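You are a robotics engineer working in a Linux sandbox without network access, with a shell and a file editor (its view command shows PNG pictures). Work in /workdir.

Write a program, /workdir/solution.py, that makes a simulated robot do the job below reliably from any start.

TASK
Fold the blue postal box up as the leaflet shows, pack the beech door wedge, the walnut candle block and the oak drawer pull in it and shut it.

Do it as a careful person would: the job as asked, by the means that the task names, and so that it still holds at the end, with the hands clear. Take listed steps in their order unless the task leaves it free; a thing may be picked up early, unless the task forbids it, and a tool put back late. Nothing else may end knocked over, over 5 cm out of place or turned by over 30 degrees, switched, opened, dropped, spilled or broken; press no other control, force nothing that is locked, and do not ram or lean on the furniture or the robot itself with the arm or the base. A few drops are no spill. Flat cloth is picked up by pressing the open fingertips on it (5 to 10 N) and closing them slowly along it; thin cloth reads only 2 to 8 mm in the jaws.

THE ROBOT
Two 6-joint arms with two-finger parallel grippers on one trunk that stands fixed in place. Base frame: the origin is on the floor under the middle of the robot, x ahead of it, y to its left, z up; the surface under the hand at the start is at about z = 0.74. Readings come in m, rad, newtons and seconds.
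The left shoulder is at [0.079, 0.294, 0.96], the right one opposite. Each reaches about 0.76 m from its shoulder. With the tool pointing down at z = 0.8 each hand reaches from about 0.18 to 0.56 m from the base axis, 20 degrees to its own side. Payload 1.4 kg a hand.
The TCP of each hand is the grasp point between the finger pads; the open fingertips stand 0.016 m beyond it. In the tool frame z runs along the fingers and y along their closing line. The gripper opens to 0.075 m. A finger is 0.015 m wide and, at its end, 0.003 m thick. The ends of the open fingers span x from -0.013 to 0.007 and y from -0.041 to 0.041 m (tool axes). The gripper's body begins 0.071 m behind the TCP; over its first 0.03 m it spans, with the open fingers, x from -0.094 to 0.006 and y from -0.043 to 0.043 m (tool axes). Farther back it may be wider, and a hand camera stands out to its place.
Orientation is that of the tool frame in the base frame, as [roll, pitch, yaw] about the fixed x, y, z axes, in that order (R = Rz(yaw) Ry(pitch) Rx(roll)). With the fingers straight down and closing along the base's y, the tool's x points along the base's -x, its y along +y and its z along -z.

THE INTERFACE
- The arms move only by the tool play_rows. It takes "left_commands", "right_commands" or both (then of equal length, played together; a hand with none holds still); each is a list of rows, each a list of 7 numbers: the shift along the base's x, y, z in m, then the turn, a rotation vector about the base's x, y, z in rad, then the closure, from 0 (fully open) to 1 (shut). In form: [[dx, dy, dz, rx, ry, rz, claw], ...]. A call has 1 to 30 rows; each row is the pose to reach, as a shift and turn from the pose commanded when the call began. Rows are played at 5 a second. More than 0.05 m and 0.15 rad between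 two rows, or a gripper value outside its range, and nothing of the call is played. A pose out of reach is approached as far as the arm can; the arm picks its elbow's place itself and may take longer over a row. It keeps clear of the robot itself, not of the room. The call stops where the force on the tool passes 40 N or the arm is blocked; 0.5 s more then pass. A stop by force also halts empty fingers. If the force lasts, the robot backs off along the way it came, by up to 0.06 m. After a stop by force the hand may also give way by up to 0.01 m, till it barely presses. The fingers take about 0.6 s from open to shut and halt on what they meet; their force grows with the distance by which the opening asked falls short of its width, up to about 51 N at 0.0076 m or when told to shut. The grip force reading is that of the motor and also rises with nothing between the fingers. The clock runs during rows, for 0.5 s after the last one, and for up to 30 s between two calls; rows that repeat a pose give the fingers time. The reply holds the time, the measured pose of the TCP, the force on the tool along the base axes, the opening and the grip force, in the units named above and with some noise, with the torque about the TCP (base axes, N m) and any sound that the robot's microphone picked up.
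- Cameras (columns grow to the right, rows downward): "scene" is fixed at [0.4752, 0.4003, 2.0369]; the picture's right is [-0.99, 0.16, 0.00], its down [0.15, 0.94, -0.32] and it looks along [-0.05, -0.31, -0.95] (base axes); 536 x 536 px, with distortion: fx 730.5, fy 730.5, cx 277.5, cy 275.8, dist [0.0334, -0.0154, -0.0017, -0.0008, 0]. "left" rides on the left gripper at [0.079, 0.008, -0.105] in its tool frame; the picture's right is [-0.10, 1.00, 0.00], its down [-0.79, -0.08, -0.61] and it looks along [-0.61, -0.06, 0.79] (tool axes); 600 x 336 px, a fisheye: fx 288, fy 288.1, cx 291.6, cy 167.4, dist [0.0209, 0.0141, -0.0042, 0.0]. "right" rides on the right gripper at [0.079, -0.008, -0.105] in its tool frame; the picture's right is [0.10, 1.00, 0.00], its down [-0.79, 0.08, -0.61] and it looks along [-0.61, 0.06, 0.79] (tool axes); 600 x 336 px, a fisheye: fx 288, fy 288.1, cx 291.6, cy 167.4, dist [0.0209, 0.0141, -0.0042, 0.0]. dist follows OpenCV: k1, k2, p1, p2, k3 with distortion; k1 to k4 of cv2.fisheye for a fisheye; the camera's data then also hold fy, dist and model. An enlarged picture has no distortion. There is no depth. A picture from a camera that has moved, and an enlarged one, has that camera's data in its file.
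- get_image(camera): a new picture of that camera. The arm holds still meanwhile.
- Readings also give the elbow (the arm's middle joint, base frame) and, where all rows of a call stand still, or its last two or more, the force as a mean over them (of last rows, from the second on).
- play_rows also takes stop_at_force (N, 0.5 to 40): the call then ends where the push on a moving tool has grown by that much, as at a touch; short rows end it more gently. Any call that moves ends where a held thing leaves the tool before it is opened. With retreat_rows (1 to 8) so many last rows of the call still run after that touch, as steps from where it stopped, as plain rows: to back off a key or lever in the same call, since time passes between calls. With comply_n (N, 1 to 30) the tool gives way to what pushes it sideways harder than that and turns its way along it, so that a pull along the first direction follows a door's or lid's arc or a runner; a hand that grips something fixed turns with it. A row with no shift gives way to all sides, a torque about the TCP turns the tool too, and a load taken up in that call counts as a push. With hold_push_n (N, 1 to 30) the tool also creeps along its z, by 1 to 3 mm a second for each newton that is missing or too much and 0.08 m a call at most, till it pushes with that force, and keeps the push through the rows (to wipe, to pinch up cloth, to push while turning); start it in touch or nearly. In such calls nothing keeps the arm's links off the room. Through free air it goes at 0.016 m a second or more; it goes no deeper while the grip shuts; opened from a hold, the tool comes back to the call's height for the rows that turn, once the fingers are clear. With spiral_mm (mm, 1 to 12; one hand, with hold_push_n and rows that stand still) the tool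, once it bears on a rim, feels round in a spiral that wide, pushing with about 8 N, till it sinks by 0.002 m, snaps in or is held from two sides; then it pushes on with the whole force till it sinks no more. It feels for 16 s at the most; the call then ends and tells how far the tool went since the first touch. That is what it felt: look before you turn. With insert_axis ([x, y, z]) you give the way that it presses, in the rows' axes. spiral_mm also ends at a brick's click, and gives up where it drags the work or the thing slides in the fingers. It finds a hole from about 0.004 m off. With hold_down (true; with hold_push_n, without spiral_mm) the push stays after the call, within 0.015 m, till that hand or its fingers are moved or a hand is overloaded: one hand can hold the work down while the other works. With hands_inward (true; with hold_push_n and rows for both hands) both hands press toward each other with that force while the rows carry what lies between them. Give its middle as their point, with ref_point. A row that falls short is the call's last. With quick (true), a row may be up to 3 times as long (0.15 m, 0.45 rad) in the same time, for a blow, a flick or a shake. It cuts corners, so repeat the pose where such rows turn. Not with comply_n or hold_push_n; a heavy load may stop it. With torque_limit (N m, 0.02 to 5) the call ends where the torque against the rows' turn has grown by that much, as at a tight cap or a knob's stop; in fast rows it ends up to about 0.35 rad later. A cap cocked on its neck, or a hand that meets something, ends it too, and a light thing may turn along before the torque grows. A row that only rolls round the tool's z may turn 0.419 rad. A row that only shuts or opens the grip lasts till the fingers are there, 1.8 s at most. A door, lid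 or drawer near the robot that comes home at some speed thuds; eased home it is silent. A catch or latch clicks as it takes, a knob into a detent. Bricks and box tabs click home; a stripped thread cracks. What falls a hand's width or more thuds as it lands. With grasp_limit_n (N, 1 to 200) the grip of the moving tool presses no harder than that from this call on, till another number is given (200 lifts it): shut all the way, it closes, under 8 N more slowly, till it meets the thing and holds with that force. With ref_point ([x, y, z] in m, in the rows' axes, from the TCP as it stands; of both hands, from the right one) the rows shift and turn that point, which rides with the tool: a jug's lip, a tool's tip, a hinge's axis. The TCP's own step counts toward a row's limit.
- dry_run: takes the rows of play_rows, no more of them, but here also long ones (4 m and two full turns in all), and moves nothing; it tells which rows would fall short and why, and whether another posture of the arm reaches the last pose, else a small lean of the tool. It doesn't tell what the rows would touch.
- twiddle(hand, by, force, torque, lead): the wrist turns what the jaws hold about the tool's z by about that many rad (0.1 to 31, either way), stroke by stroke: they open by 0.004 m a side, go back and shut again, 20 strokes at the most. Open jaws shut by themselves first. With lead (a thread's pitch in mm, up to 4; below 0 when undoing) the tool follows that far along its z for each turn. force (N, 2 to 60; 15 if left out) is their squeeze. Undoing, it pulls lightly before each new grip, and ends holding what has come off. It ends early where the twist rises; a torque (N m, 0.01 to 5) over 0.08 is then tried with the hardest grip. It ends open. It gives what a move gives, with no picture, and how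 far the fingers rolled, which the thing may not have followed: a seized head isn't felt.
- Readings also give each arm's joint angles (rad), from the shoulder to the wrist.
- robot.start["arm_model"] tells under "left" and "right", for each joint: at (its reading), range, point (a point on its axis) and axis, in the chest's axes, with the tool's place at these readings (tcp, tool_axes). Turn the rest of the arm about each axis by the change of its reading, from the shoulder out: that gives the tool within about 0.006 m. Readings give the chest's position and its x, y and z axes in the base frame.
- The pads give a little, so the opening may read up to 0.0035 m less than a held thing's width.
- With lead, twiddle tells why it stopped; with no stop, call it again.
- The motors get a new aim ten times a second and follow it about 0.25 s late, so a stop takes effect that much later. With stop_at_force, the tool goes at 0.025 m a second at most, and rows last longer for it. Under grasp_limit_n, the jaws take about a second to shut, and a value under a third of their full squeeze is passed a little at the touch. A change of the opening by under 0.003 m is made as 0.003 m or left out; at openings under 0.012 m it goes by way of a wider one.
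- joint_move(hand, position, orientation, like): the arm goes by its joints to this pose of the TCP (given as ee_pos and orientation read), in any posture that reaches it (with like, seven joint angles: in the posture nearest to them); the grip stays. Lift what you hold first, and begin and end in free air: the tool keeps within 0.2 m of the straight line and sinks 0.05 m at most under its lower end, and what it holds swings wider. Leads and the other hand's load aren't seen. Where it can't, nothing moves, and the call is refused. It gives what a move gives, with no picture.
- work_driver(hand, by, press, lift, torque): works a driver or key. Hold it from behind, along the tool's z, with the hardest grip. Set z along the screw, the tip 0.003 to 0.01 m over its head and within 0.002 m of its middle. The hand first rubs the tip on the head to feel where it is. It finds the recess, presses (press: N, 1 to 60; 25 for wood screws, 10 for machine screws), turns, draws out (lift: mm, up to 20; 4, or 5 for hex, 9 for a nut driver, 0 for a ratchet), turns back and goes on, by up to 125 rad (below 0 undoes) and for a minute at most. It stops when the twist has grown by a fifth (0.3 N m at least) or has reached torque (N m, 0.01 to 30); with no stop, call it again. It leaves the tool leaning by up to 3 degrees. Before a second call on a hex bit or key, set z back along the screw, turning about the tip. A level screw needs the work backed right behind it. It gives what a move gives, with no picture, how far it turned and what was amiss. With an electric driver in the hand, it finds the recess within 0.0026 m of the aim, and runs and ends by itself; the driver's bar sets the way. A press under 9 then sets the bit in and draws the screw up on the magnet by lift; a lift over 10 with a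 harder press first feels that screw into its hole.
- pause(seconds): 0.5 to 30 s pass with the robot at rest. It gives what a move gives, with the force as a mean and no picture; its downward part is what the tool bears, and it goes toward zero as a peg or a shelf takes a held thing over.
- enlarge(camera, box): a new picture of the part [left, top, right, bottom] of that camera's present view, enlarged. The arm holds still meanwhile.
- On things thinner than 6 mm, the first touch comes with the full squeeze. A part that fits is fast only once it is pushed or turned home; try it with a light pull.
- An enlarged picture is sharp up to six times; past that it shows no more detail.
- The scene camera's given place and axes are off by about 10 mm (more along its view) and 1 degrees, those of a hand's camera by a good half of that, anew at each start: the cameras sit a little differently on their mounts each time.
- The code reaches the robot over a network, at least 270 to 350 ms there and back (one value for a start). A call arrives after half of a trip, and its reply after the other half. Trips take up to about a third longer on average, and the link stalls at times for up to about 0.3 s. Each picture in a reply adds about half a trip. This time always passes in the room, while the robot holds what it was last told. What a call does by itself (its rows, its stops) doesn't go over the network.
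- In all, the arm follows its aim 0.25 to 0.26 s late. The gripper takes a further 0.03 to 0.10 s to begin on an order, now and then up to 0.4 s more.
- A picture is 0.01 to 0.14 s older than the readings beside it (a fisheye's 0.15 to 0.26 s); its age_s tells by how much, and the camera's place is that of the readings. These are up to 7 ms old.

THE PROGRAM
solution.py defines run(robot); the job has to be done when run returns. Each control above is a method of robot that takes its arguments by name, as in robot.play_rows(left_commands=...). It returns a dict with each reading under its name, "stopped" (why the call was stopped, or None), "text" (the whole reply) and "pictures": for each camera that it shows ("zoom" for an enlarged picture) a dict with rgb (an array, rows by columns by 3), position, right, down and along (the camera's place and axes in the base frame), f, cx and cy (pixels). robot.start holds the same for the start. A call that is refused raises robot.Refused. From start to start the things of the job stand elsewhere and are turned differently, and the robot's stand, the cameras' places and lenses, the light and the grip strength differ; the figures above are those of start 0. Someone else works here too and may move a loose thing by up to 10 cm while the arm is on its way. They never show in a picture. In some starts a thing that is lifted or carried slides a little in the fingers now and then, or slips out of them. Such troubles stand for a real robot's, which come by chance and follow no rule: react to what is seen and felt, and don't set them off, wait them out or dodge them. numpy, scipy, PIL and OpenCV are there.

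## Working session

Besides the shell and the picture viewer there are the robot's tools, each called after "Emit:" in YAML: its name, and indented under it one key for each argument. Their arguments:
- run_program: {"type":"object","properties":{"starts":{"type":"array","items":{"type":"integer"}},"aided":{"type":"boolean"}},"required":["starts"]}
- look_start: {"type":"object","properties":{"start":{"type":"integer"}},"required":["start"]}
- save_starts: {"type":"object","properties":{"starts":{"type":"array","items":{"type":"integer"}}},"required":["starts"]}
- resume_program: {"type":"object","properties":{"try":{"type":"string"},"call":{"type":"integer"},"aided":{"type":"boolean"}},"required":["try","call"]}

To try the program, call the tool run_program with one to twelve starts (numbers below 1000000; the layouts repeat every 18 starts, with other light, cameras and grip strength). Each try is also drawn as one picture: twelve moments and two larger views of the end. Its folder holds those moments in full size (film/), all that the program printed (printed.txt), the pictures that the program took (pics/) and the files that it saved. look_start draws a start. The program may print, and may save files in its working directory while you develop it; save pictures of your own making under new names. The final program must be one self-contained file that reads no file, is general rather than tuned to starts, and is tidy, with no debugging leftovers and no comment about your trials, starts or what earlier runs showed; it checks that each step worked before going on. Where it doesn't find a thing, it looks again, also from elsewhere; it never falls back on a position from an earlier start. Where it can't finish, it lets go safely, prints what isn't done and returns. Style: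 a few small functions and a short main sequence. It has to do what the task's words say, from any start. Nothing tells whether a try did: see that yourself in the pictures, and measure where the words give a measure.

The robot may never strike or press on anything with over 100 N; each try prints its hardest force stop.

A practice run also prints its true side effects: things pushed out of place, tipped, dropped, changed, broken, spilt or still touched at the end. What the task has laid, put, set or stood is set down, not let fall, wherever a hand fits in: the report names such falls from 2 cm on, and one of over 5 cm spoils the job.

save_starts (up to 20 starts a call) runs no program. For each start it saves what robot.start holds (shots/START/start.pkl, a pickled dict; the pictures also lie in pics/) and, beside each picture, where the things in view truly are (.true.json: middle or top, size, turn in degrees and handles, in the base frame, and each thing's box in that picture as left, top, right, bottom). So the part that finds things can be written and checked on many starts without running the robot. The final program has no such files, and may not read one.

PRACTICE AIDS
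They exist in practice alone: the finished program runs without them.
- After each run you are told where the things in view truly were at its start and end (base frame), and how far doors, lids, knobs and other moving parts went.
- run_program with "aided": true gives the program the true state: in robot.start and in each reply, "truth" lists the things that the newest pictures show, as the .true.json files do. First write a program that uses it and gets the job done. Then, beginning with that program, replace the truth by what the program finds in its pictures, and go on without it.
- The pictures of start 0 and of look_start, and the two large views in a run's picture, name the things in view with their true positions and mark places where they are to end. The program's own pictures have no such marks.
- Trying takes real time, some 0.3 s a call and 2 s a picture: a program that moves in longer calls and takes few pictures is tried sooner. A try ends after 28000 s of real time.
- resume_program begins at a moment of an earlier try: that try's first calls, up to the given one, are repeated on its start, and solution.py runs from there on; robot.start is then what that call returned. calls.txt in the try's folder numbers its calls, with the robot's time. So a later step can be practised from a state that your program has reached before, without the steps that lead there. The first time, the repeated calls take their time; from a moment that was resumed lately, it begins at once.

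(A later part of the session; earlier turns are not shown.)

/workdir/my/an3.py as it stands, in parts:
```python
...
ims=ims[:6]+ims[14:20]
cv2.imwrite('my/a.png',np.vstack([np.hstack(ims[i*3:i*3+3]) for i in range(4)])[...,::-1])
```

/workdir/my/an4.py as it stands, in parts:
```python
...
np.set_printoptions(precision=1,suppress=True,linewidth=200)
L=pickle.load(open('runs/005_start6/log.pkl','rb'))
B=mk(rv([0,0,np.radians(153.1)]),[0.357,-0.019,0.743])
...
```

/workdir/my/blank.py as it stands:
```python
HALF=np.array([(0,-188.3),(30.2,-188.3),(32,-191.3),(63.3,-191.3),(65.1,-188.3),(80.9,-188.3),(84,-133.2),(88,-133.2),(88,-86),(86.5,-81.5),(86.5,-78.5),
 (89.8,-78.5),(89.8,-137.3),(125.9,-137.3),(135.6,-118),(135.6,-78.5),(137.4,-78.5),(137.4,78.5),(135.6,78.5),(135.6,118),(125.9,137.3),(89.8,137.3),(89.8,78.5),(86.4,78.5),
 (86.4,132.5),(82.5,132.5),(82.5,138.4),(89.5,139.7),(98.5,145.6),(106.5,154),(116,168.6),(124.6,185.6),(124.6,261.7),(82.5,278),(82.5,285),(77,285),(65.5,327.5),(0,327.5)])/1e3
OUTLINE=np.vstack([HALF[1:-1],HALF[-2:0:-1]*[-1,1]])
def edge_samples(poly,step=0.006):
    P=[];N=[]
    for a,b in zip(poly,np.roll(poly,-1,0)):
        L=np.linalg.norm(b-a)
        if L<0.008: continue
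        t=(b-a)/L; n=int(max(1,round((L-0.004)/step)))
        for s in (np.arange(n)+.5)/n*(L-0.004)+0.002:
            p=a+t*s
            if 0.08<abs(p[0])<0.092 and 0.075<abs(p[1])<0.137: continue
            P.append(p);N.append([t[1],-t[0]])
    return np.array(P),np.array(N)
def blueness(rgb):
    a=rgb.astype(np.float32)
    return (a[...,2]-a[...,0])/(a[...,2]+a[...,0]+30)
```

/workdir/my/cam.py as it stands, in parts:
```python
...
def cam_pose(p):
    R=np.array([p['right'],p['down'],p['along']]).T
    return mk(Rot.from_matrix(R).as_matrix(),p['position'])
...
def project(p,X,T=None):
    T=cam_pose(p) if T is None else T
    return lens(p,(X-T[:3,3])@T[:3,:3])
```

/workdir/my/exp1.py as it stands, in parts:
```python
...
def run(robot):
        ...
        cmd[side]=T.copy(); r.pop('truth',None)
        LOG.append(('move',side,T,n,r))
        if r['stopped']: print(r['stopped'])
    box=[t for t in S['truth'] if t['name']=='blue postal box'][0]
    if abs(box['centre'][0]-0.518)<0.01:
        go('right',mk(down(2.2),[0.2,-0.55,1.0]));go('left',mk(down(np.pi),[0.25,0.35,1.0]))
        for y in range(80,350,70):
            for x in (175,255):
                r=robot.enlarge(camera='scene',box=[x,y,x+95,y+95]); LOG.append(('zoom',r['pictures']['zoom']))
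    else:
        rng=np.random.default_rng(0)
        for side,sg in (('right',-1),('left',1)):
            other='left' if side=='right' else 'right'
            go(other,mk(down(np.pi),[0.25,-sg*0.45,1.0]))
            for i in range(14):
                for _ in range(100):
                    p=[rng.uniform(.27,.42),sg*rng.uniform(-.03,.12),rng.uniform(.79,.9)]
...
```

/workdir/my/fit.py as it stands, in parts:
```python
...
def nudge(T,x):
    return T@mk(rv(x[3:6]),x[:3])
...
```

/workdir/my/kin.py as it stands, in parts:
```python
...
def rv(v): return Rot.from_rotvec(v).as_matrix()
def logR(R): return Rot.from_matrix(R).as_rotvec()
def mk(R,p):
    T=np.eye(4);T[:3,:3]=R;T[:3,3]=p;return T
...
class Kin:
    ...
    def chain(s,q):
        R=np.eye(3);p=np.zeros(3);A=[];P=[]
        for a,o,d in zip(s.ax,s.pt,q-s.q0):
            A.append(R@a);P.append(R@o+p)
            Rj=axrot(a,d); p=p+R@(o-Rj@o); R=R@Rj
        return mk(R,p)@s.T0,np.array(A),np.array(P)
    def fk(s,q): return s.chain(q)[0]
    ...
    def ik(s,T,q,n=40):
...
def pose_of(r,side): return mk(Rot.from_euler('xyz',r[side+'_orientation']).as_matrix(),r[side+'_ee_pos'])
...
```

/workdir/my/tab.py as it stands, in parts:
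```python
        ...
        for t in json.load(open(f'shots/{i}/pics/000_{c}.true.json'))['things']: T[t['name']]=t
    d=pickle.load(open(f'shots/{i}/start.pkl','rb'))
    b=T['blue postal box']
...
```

```bash
cd /workdir; cat > my/an5.py <<'E'
import pickle
for f in ('kin','cam','blank','fit'): exec(open(f'my/{f}.py').read())
np.set_printoptions(precision=1,suppress=True,linewidth=200)
O=pickle.load(open('my/O6.pkl','rb')); S=pickle.load(open('shots/6/start.pkl','rb'))
def grav(K,q):
    T,A,P=K.chain(q)
    pts=[((P[1]+P[2])/2,1.2,1),((P[2]+P[3])/2,1.0,2),((P[3]+P[4])/2,.45,3),((P[4]+P[5])/2,.4,4),(P[5]+.06*T[:3,2],.6,5)]
    return np.array([sum(A[j]@np.cross(c-P[j],[0,0,-9.81*m]) for c,m,l in pts if l>=j) for j in range(6)])
for side in ('right','left'):
    K=Kin(S,side); D=[o for o in O if o['side']==side]
    for o in D:
        o['q']=K.ik(o['M'],o['q'])[0]; o['g']=grav(K,o['q']); o['mount']=np.linalg.inv(o['M'])@cam_pose(o['p'])
    mount=D[0]['mount']
    print(side,'g',np.mean([o['g'] for o in D],0),np.std([o['g'] for o in D],0))
    for name,use in dict(off=[0,1],base=[0,1,2],grav=[0,1,3],back=[0,1,4],gain=[0,1,5],gb=[0,1,3,4],bg=[0,1,2,3],bgb=[0,1,2,3,4],all=[0,1,2,3,4,5]).items():
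        sig=np.array([[.04]*6,[.005]*3+[.01]*3,[.003]*3+[.01]*3,[.005]*3+[.02]*3,[.005]*6,[.01]*6]); m=np.zeros((6,1));m[use]=1
        def pred(x,o):
            x=x.reshape(6,6)*sig*m
            q=o['q']+x[0]+x[3]*o['g']+x[4]*o['dir']+x[5]*(o['q']-K.q0)
            Bs=mk(np.eye(3),K.pt[0])@mk(rv(x[2,3:]),x[2,:3])@mk(np.eye(3),-K.pt[0])
            return Bs@K.fk(q)@nudge(mount,x[1])
        def err(x,o):
            P=pred(x,o)@np.linalg.inv(mount); T=o['T']@np.linalg.inv(mount)
            return np.r_[(P-T)[:3,3]*1e3,logR(P[:3,:3]@T[:3,:3].T)*1e3]
        w=np.r_[[2.5]*3,[.5]*3]
        o=least_squares(lambda x:np.r_[np.concatenate([err(x,o)*w for o in D]),x],np.zeros(36))
        E=np.array([err(o.x,d) for d in D])
        print(name,'rms',np.round(E.std(0),2).tolist(),'cost %.0f'%o.cost)
        if name in('off','all','gb'): print((o.x.reshape(6,6)*sig*m)[use]*1e3)
E
python3 my/an5.py
```

```text
right g [0.  8.4 4.5 0.2 0.  0. ] [0.  1.3 0.3 0.3 0.1 0. ]
off rms [1.31, 2.04, 1.61, 4.64, 4.49, 5.67] cost 516
[[  8.   30.3 -23.2  20.2  52.5 -53.5]
 [  5.1   1.7   4.8  -4.7  10.5   0.6]]
base rms [0.82, 1.18, 0.47, 4.04, 4.22, 3.81] cost 204
grav rms [1.06, 2.07, 0.99, 5.21, 3.93, 5.69] cost 425
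back rms [1.1, 1.42, 1.16, 3.63, 3.63, 3.34] cost 277
gain rms [0.78, 1.38, 0.96, 5.64, 3.64, 5.55] cost 300
gb rms [0.99, 1.4, 0.75, 4.2, 3.88, 3.32] cost 242
[[  7.5  43.6 -47.9  21.   51.4 -54.9]
 [  5.5   1.6   5.2  -4.8   9.3  -0.8]
 [  0.   -1.6   5.3  -2.8  -6.9  -0. ]
 [ -3.5  -2.7   0.3  -2.2  -3.3  -1.9]]
bg rms [0.8, 1.13, 0.43, 3.36, 3.51, 4.01] cost 182
bgb rms [0.68, 0.82, 0.39, 2.99, 3.13, 2.37] cost 113
all rms [0.63, 0.77, 0.45, 3.01, 3.0, 1.6] cost 101
[[ 11.2   4.6   6.3  24.7  40.8 -53.4]
 [  5.8   1.8   5.2  -7.    9.2  -0.9]
 [  7.4   3.7  -6.3  -0.  -16.7   0.7]
 [ -0.    0.5   0.2   0.8   6.8  -0. ]
 [ -2.9  -1.9  -0.3  -1.6  -1.   -1.1]
 [-13.2  -3.6  -3.6  -4.3  -3.6  -1.6]]
left g [ 0.   9.1  4.6  0.2  0.  -0. ] [0.  1.1 0.3 0.3 0.1 0. ]
off rms [1.6, 2.09, 1.26, 3.35, 6.34, 4.27] cost 518
[[-19.8  35.3 -35.4  41.1  -8.5 -31.3]
 [ -5.4   2.1 -15.3   2.4   3.    8. ]]
base rms [0.89, 0.79, 0.76, 3.15, 4.26, 3.78] cost 178
grav rms [1.15, 1.96, 0.99, 4.63, 2.99, 4.52] cost 374
back rms [1.17, 1.26, 0.89, 2.81, 5.42, 2.45] cost 256
gain rms [1.41, 1.38, 0.9, 4.2, 3.38, 4.25] cost 306
gb rms [0.93, 1.19, 0.81, 3.61, 2.67, 2.44] cost 189
[[-19.3  58.  -47.2  47.   -9.4 -31.3]
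 [ -5.7   1.3 -15.7  -1.2   5.6  10.2]
 [  0.   -1.8   0.4  13.6 -18.2  -0. ]
 [ -5.   -1.3   0.4  -1.8  -3.5  -0.6]]
bg rms [0.75, 0.9, 0.65, 1.79, 2.81, 3.67] cost 138
bgb rms [0.51, 0.35, 0.46, 1.77, 2.25, 1.35] cost 57
all rms [0.49, 0.34, 0.46, 1.76, 2.22, 1.31] cost 55
[[ -3.3  29.   -7.2  27.9 -25.  -15.5]
 [ -5.1   0.5 -13.5  -1.    5.5   8.6]
 [  9.6   2.1   3.    8.6 -14.6   0.2]
 [  0.   -0.5   0.5  12.3   0.3   0. ]
 [ -3.6  -1.3  -0.1  -0.9  -2.9  -2. ]
 [  3.9   2.   -1.2  -0.4  -0.5   1.4]]
```

```bash
cd /workdir
cat > my/an6.py <<'E'
import pickle
for f in ('kin','cam','blank'): exec(open(f'my/{f}.py').read())
s=0.0035
x,y=np.meshgrid(np.arange(1.0,-.05,-s),np.arange(.62,-.62,-s),indexing='ij')
X=np.stack([x,y,0*x+.74],-1); ims=[]
for i in range(18):
    S=pickle.load(open(f'shots/{i}/start.pkl','rb')); p=S['pictures']['scene']
    uv=project(p,X).astype(np.float32); im=cv2.remap(p['rgb'],uv[...,0],uv[...,1],cv2.INTER_LINEAR)
    px=lambda a,b:(int((.62-b)/s),int((1-a)/s))
    for a in (.2,.4,.6): cv2.line(im,px(a,.62),px(a,-.62),(255,255,255),1)
    for b in (-.3,0,.3): cv2.line(im,px(1,b),px(0,b),(255,255,255),1)
    cv2.circle(im,px(.35,0),int(.15/s),(0,255,0),1)
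    cv2.putText(im,str(i),(5,25),0,.8,(255,255,0),2); ims.append(im)
ims+=[0*im]*2
cv2.imwrite('my/a.png',np.vstack([np.hstack(ims[i*5:i*5+5]) for i in range(4)])[...,::-1])
E
python3 my/an6.py
```

```text
(no output)
```

View /workdir/my/a.png

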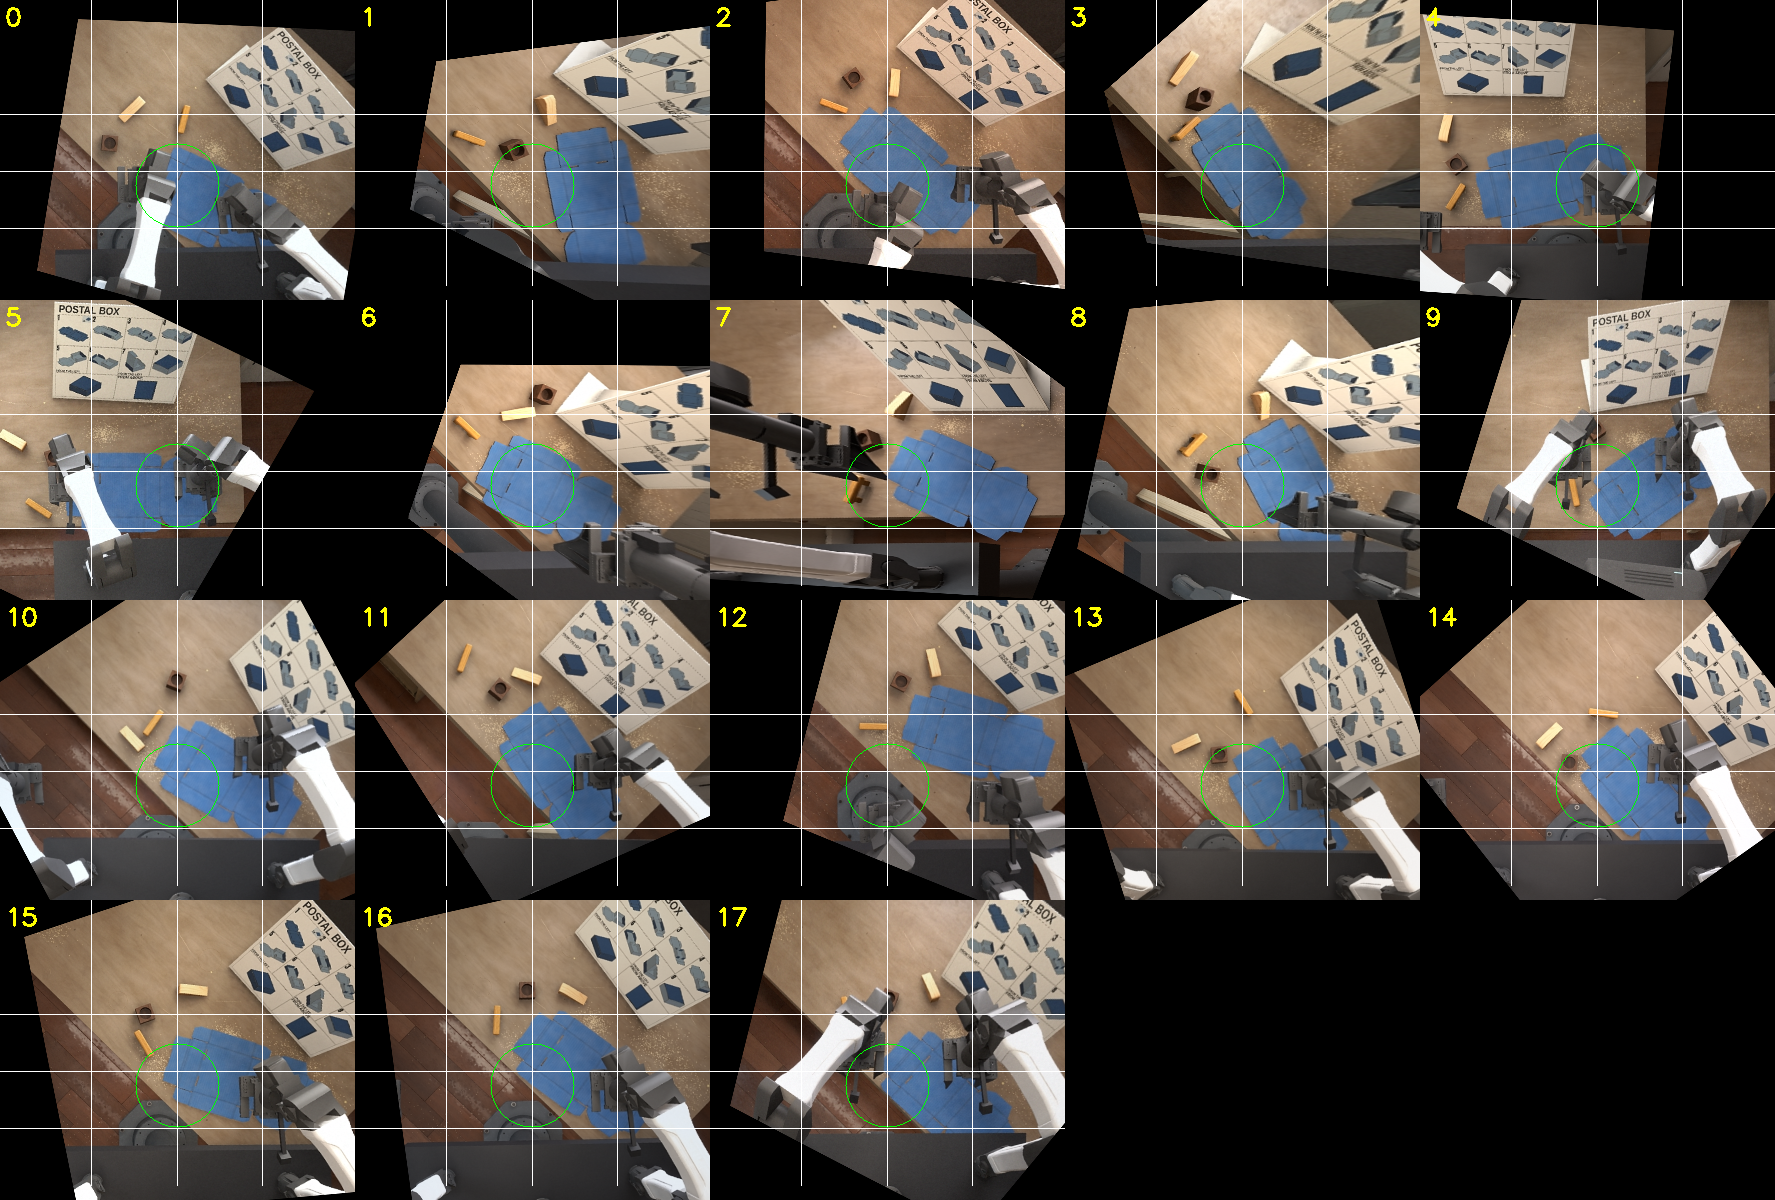

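```bash
cd /workdir; cat > my/an7.py <<'E'
import pickle
for f in ('kin','cam','blank'): exec(open(f'my/{f}.py').read())
L=pickle.load(open('runs/005_start6/log.pkl','rb')); S=pickle.load(open('shots/6/start.pkl','rb'))
I=[e[2] for e in L if e[0]=='img']
ims=[]
for side,pc in (('right',I[1]),('left',I[14])):
    p=S['pictures'][side]; M=pose_of(S,side); mount=np.linalg.inv(M)@cam_pose(p); print(np.round(mount,4).tolist())
    for pic,y in ((p,-.039),(pc,0),(p,.039)):
        uv=project(p,np.array([[.005,y,.016]]),mount)[0]; x0,y0=int(uv[0])-40,int(uv[1])-30
        c=cv2.resize(pic['rgb'][y0:y0+80,x0:x0+80],None,fx=5,fy=5,interpolation=cv2.INTER_CUBIC)
        cv2.circle(c,(int((uv[0]-x0+.5)*5),int((uv[1]-y0+.5)*5)),3,(255,255,0),-1); cv2.putText(c,f'{x0},{y0}',(5,20),0,.6,(255,255,0)); ims.append(c)
cv2.imwrite('my/a.png',np.vstack([np.hstack(ims[:3]),np.hstack(ims[3:])])[...,::-1])
# finger silhouettes from the side views
import json
out=[]
for f,pos,ori,plane in (('007',[0.4179,-0.0544,0.857],[3.126,0.002,-3.133],'xz'),('010',[0.4163,-0.057,0.8371],[3.094,-0.026,-1.602],'yz'),('013',[0.4163,-0.057,0.8371],[3.094,-0.026,-1.602],'yz')):
    p=json.load(open(f'runs/004_start3/pics/{f}_zoom.json')); rgb=cv2.imread(f'runs/004_start3/pics/{f}_zoom.png')
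    T=mk(Rot.from_euler('xyz',ori).as_matrix(),pos); s=.0004
    a,z=np.meshgrid(np.arange(-.13,.07,s) if plane=='xz' else np.arange(-.1,.1,s),np.arange(-.23,.05,s))
    X=np.stack([a,0*a,z] if plane=='xz' else [0*a,a,z],-1)@T[:3,:3].T+T[:3,3]
    uv=project(p,X).astype(np.float32); im=cv2.remap(rgb,uv[...,0],uv[...,1],cv2.INTER_CUBIC)
    im=np.clip(im*1.6,0,255).astype(np.uint8)
    im[::25,::5]=(0,255,255); im[::5,::25]=(0,255,255); out.append(im)
cv2.imwrite('my/b.png',np.hstack(out))
E
python3 my/an7.py
```

```text
[[0.0981, -0.7868, -0.6093, 0.0788], [0.9952, 0.0778, 0.0597, -0.0087], [0.0004, -0.6122, 0.7907, -0.1043], [0.0, 0.0, 0.0, 1.0]]
[[-0.0968, -0.7866, -0.6098, 0.0795], [0.9953, -0.0761, -0.0599, 0.0084], [0.0007, -0.6128, 0.7903, -0.1041], [0.0, 0.0, 0.0, 1.0]]
```

View /workdir/my/a.png

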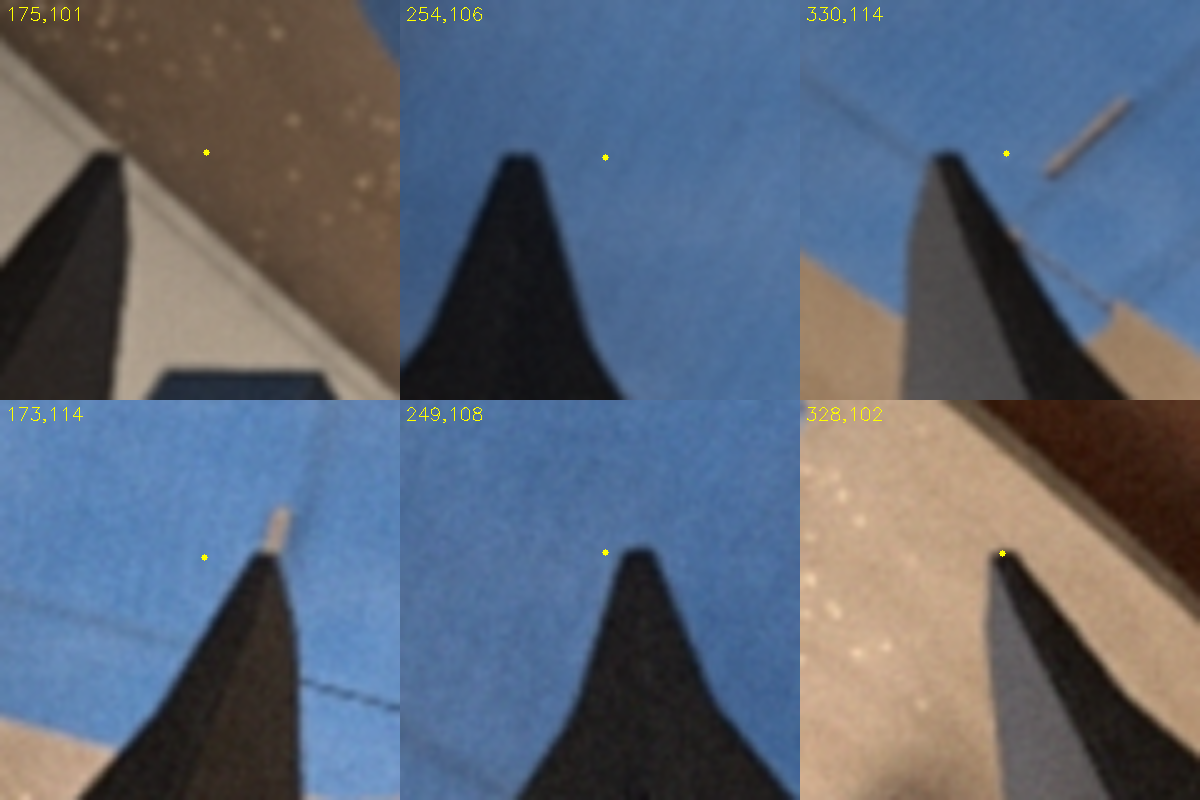

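View /workdir/my/b.png

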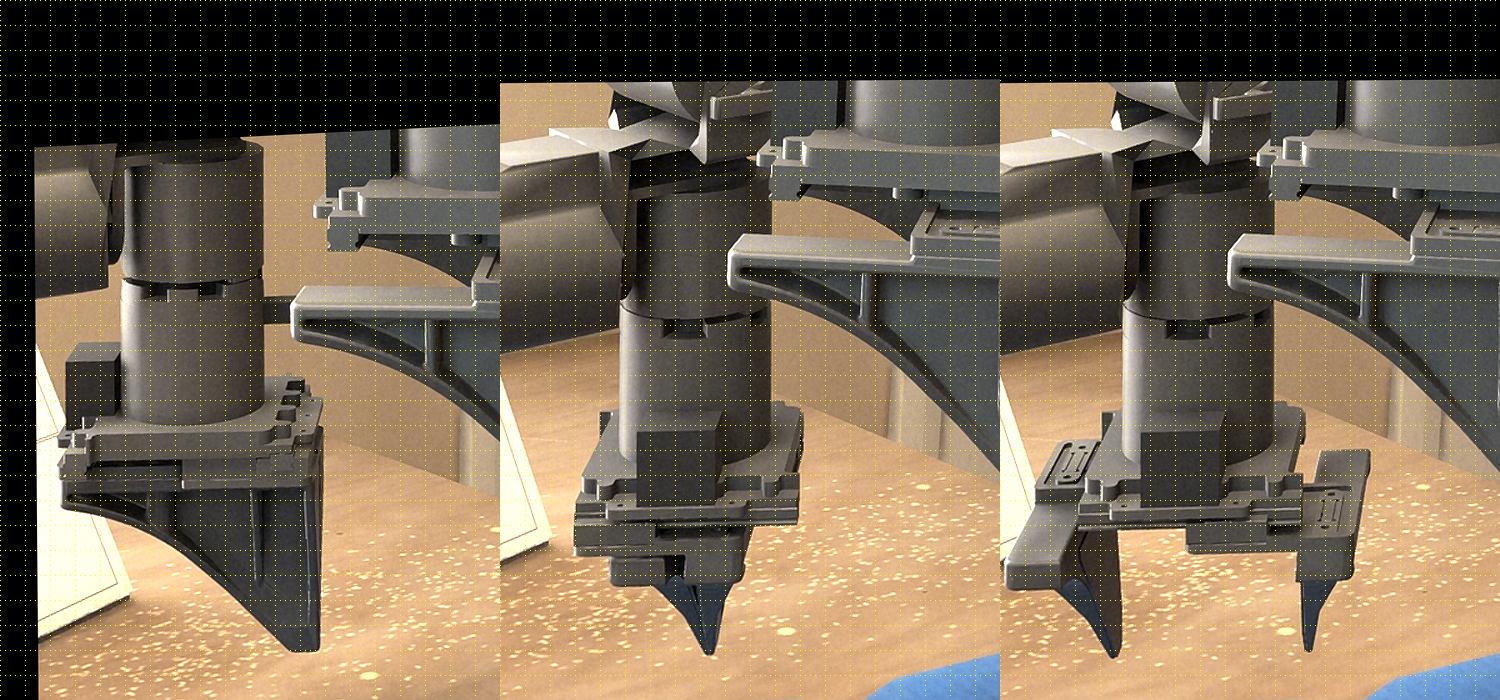

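```bash
mkdir -p /workdir/src; cd /workdir
cat > src/a_base.py <<'E'
import cv2
import numpy as np
from scipy.ndimage import map_coordinates
from scipy.optimize import least_squares
from scipy.spatial.transform import Rotation

TABLE = 0.74
CARD = 0.003
TIP = 0.016                      # fingertips beyond the TCP
JAW = 0.075
X, Y, Z = np.eye(3)
rad = np.radians


class Failed(Exception):
    """A step of the job can't be done."""


# ---------------------------------------------------------------- poses

def turn(vector):
    return Rotation.from_rotvec(vector).as_matrix()


def turn_of(R):
    return Rotation.from_matrix(R).as_rotvec()


def about(axis, angle):
    """Rotations about the x, y or z axis (0, 1, 2) by an array of angles."""
    i, j = (axis + 1) % 3, (axis + 2) % 3
    R = np.zeros(np.shape(angle) + (3, 3))
    R[..., axis, axis] = 1
    R[..., i, i] = R[..., j, j] = np.cos(angle)
    R[..., j, i] = np.sin(angle)
    R[..., i, j] = -R[..., j, i]
    return R


def pose(R=np.eye(3), p=np.zeros(3)):
    R, p = np.asarray(R, float), np.asarray(p, float)
    T = np.zeros(np.broadcast_shapes(R.shape[:-2], p.shape[:-1]) + (4, 4))
    T[..., :3, :3], T[..., :3, 3], T[..., 3, 3] = R, p, 1
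    return T


def small_pose(x):
    return pose(turn(x[3:6]), x[:3])


def flat_pose(x, y, yaw):
    return pose(about(2, yaw), [x, y, TABLE])


def apply(T, points):
    return np.asarray(points) @ np.swapaxes(T[..., :3, :3], -1, -2) + T[..., None, :3, 3].reshape(
        T.shape[:-2] + ((1, 3) if T.ndim > 2 else (3,)))


def unit(v):
    return v / np.linalg.norm(v, axis=-1, keepdims=True)


def heading(angle):
    return np.stack([np.cos(angle), np.sin(angle), 0 * angle], -1)


def azimuth(v):
    return np.arctan2(v[..., 1], v[..., 0])


def wrap(angle):
    return (angle + np.pi) % (2 * np.pi) - np.pi


def upright(yaw):
    """Fingers down, with the camera's side of the hand toward the heading yaw."""
    return about(2, yaw) @ np.diag([1.0, -1.0, -1.0])


def leaning(yaw, toward, lean):
    """As upright, with the hand's top leant toward a heading."""
    return about(2, toward) @ about(1, lean) @ upright(yaw - toward)


inv = np.linalg.inv
E
cat > src/b_arm.py <<'E'


# ---------------------------------------------------------------- arms

JOINTS = [0, 1, 3, 4, 5, 6]
# Spread of an arm's unknowns: joint zeros, foot pose, camera pose, play and sag.
ARM_SPREAD = np.array([[.02, .03, .03, .04, .04, .04], [.007] * 3 + [.012] * 3,
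                       [.005, .005, .01] + [.008] * 3, [.002] * 6, [1e-6, .01, .01, .01, .01, 1e-6]])
PLAY = -0.002


class Arm:
    """One arm: its kinematics, their measured errors, and the friction of its joints."""

    def __init__(self, start, side):
        model = start["arm_model"][side]
        point, axes = np.array(model["point"])[JOINTS], np.array(model["tool_axes"])
        self.side, self.sign = side, np.sign(model["axis"][0][2])
        self.range = np.array(model["range"])[JOINTS]
        self.q = np.array(model["at"])[JOINTS]
        self.foot = np.r_[point[0, :2], point[1, 2]] + start["chest position"]
        wrist = point[5] + axes[2] * (axes[2] @ (point[4] - point[5]))
        self.links = np.linalg.norm([np.r_[(point[1] - point[0])[:2], 0], point[2] - point[1],
                                     point[3] - point[2], wrist - point[3]], axis=1)
        self.crook = self.q[1] + self.q[2] - np.arccos(unit(point[3] - point[2])[2])
        self.reach = axes @ (model["tcp"] - wrist) + TIP * Z
        seen = camera_pose(start["pictures"][side])
        self.mount = inv(self.read(self.q)) @ seen
        self.error = np.zeros((5, 6))
        self.aim = self.q.copy()
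        self.way = np.zeros(6)
        self.lag = np.array([[-8, -27, -14, -12, -12, -12], [8, 19, 15, 12, 12, 12]]) / 1e3
        self.claw, self.width, self.force = 0.0, JAW, np.zeros(3)

    def skeleton(self, q):
        """Shoulder, elbow, forearm's end and wrist, and the tool's axes, for joint angles q."""
        swing = about(2, self.sign * q[..., 0])
        pitch = np.cumsum(q[..., 1:4], -1)
        angles = np.concatenate([np.full_like(q[..., :1], np.pi / 2), pitch - [0, self.crook, 0]], -1)
        bones = np.stack([np.sin(angles), 0 * angles, np.cos(angles)], -1) * self.links[:, None]
        R = (swing @ about(1, pitch[..., 2]) @ about(0, self.sign * (q[..., 4] - np.pi / 2))
             @ about(2, self.sign * q[..., 5]))
        return np.cumsum(bones, -2) @ np.swapaxes(swing, -1, -2) + self.foot, R

    def read(self, q):
        """The fingertips' pose as the motors have it."""
        points, R = self.skeleton(q)
        return pose(R, points[..., 3, :] + R @ self.reach)

    def bend(self, q, way, error):
        """How far the joints truly stand from their readings."""
        pitch = np.cumsum(q[..., 1:4], -1) - [0, self.crook, 0]
        lever = np.sin(pitch)
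        load = np.stack([0 * q[..., 0], lever[..., 0] + lever[..., 1], lever[..., 1], lever[..., 2],
                         (q[..., 4] - np.pi / 2) * np.cos(pitch[..., 2]), 0 * q[..., 0]], -1)
        return error[0] + (error[3] + PLAY) * way + error[4] * load

    def footing(self, error):
        return pose(p=self.foot) @ small_pose(error[1]) @ pose(p=-self.foot)

    def tip(self, q=None, way=None, error=None):
        """The fingertips' true pose."""
        q, way = (self.q, self.way) if q is None else (q, 0 if way is None else way)
        error = self.error if error is None else error
        return self.footing(error) @ self.read(q + self.bend(q, way, error))

    def camera(self):
        return self.tip() @ self.mount @ small_pose(self.error[2])

    def solve(self, T):
        """Joint readings for true fingertip poses, and how far inside their ranges they stay."""
        T = inv(self.footing(self.error)) @ T
        wrist = T[..., :3, 3] - T[..., :3, :3] @ self.reach - self.foot
        swing = azimuth(wrist)
        M = about(2, -swing) @ T[..., :3, :3]
        pitch = np.arctan2(M[..., 0, 2], M[..., 2, 2]) % (2 * np.pi)
        out, upper, fore, last = self.links
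        r = np.hypot(wrist[..., 0], wrist[..., 1]) - out - last * np.sin(pitch)
        h = wrist[..., 2] - last * np.cos(pitch)
        cosine = (r * r + h * h - upper ** 2 - fore ** 2) / (2 * upper * fore)
        elbow = np.arccos(np.clip(cosine, -1, 1))
        shoulder = np.arctan2(r, h) - np.arctan2(fore * np.sin(elbow), upper + fore * np.cos(elbow))
        q = np.stack([self.sign * swing, shoulder, elbow + self.crook, pitch - shoulder - elbow - self.crook,
                      np.pi / 2 - self.sign * np.arcsin(np.clip(M[..., 1, 2], -1, 1)),
                      self.sign * np.arctan2(M[..., 1, 0], M[..., 1, 1])], -1)
        q = q - self.bend(q - self.error[0], 0, self.error)
        margin = np.minimum(q - self.range[:, 0], self.range[:, 1] - q).min(-1)
        return q, np.minimum(margin, np.where(cosine < 1, elbow - 0.3, -0.3 - 5 * (cosine - 1)))

    def aims(self, path):
        """Motor aims that make the joints follow a path in spite of their friction."""
        at, aims = self.q.copy(), []
        for q in path:
            moved = np.abs(q - at) > 0.0015
            self.way = np.where(moved, np.sign(q - at), self.way)
            at = np.where(moved, q, at)
            lag = np.where(self.way > 0, self.lag[1], np.where(self.way < 0, self.lag[0], self.lag.mean(0)))
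            aims.append(np.clip(q + lag - (self.error[3] + PLAY) * self.way, *(self.range + [.004, -.004]).T))
        return np.array(aims)

    def rows(self, aims, claws):
        tcp = self.read(np.vstack([self.aim, aims])) @ pose(p=-TIP * Z)
        turns = turn_of(tcp[1:, :3, :3] @ tcp[0, :3, :3].T)
        return np.c_[tcp[1:, :3, 3] - tcp[0, :3, 3], turns, claws].tolist()

    def take(self, reply):
        if self.side + "_joint angles" in reply:
            self.q = np.array(reply[self.side + "_joint angles"])[JOINTS]
            self.width = reply[self.side + "_grip_width"]
            self.force = np.array(reply[self.side + "_force"])
E
cat > src/c_cam.py <<'E'


# ---------------------------------------------------------------- cameras

def camera_pose(picture):
    axes = np.array([picture["right"], picture["down"], picture["along"]]).T
    return pose(Rotation.from_matrix(axes).as_matrix(), picture["position"])


def project(picture, T, points):
    """Pixels of points for the picture's camera standing at T."""
    p = (points - T[:3, 3]) @ T[:3, :3]
    k, model = picture.get("dist"), picture.get("model")
    x, y = p[..., 0] / np.maximum(p[..., 2], 1e-3), p[..., 1] / np.maximum(p[..., 2], 1e-3)
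    if model == "fisheye":
        r = np.hypot(p[..., 0], p[..., 1]) + 1e-12
        t = np.minimum(np.arctan2(r, p[..., 2]), 1.6)
        s = t * np.polyval([k[3], k[2], k[1], k[0], 1], t * t) / r
        x, y = p[..., 0] * s, p[..., 1] * s
    elif k is not None:
        r2 = np.minimum(x * x + y * y, 1.0)
        s = np.polyval([k[4], k[1], k[0], 1], r2)
        x, y = (x * s + 2 * k[2] * x * y + k[3] * (r2 + 2 * x * x),
                y * s + k[2] * (r2 + 2 * y * y) + 2 * k[3] * x * y)
    return np.stack([picture["f"] * x + picture["cx"], picture.get("fy", picture["f"]) * y + picture["cy"]], -1)


def blueness(rgb):
    rgb = rgb.astype(np.float32)
    return (rgb[..., 2] - rgb[..., 0]) / (rgb[..., 2] + rgb[..., 0] + 30)


def sample(image, pixels):
    return map_coordinates(image, [pixels[..., 1], pixels[..., 0]], order=1, cval=np.nan)
E
cat > my/t1.py <<'E'
import pickle
for f in ('a_base','b_arm','c_cam'): exec(open(f'src/{f}.py').read())
np.set_printoptions(precision=4,suppress=True,linewidth=200)
S=pickle.load(open('shots/6/start.pkl','rb')); L=pickle.load(open('runs/005_start6/log.pkl','rb'))
A={s:Arm(S,s) for s in ('left','right')}
for a in A.values(): print(a.links,a.crook,a.reach,a.foot); print(a.mount)
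E=[]
for e in L:
    if e[0]=='move':
        a=A[e[1]]; r=e[4]; a.take(r); T=a.read(a.q)@pose(p=-TIP*Z)
        R=Rotation.from_euler('xyz',r[a.side+'_orientation']).as_matrix()
        E.append(np.r_[T[:3,3]-r[a.side+'_ee_pos'],turn_of(T[:3,:3]@R.T),np.abs(a.solve(a.tip(a.q))[0]-a.q).max()])
E=np.array(E)*1e3;print(E.mean(0),E.std(0),np.abs(E).max(0))
E
python3 my/t1.py
```

```text
[0.02   0.264  0.2523 0.074 ] 0.23995834119398807 [0.044  0.     0.1823] [0.0601 0.3001 0.9599]
[[-0.0971 -0.787  -0.6093  0.0795]
 [ 0.9953 -0.0768 -0.0593  0.0082]
 [-0.0001 -0.6121  0.7907 -0.1204]
 [ 0.      0.      0.      1.    ]]
[0.02   0.264  0.2522 0.0741] 0.24042833978329914 [0.044  0.     0.1822] [ 0.0601 -0.2999  0.9599]
[[ 0.0981 -0.7867 -0.6095  0.0789]
 [ 0.9952  0.0777  0.0598 -0.009 ]
 [ 0.0003 -0.6124  0.7905 -0.1205]
 [ 0.      0.      0.      1.    ]]
[ 0.153   0.0669 -0.0314  0.1124 -0.1462  0.0825  0.    ] [0.2727 0.2882 0.2763 0.9807 0.9871 1.0435 0.    ] [0.9512 0.8937 0.6982 2.2586 2.0908 2.9481 0.    ]
```

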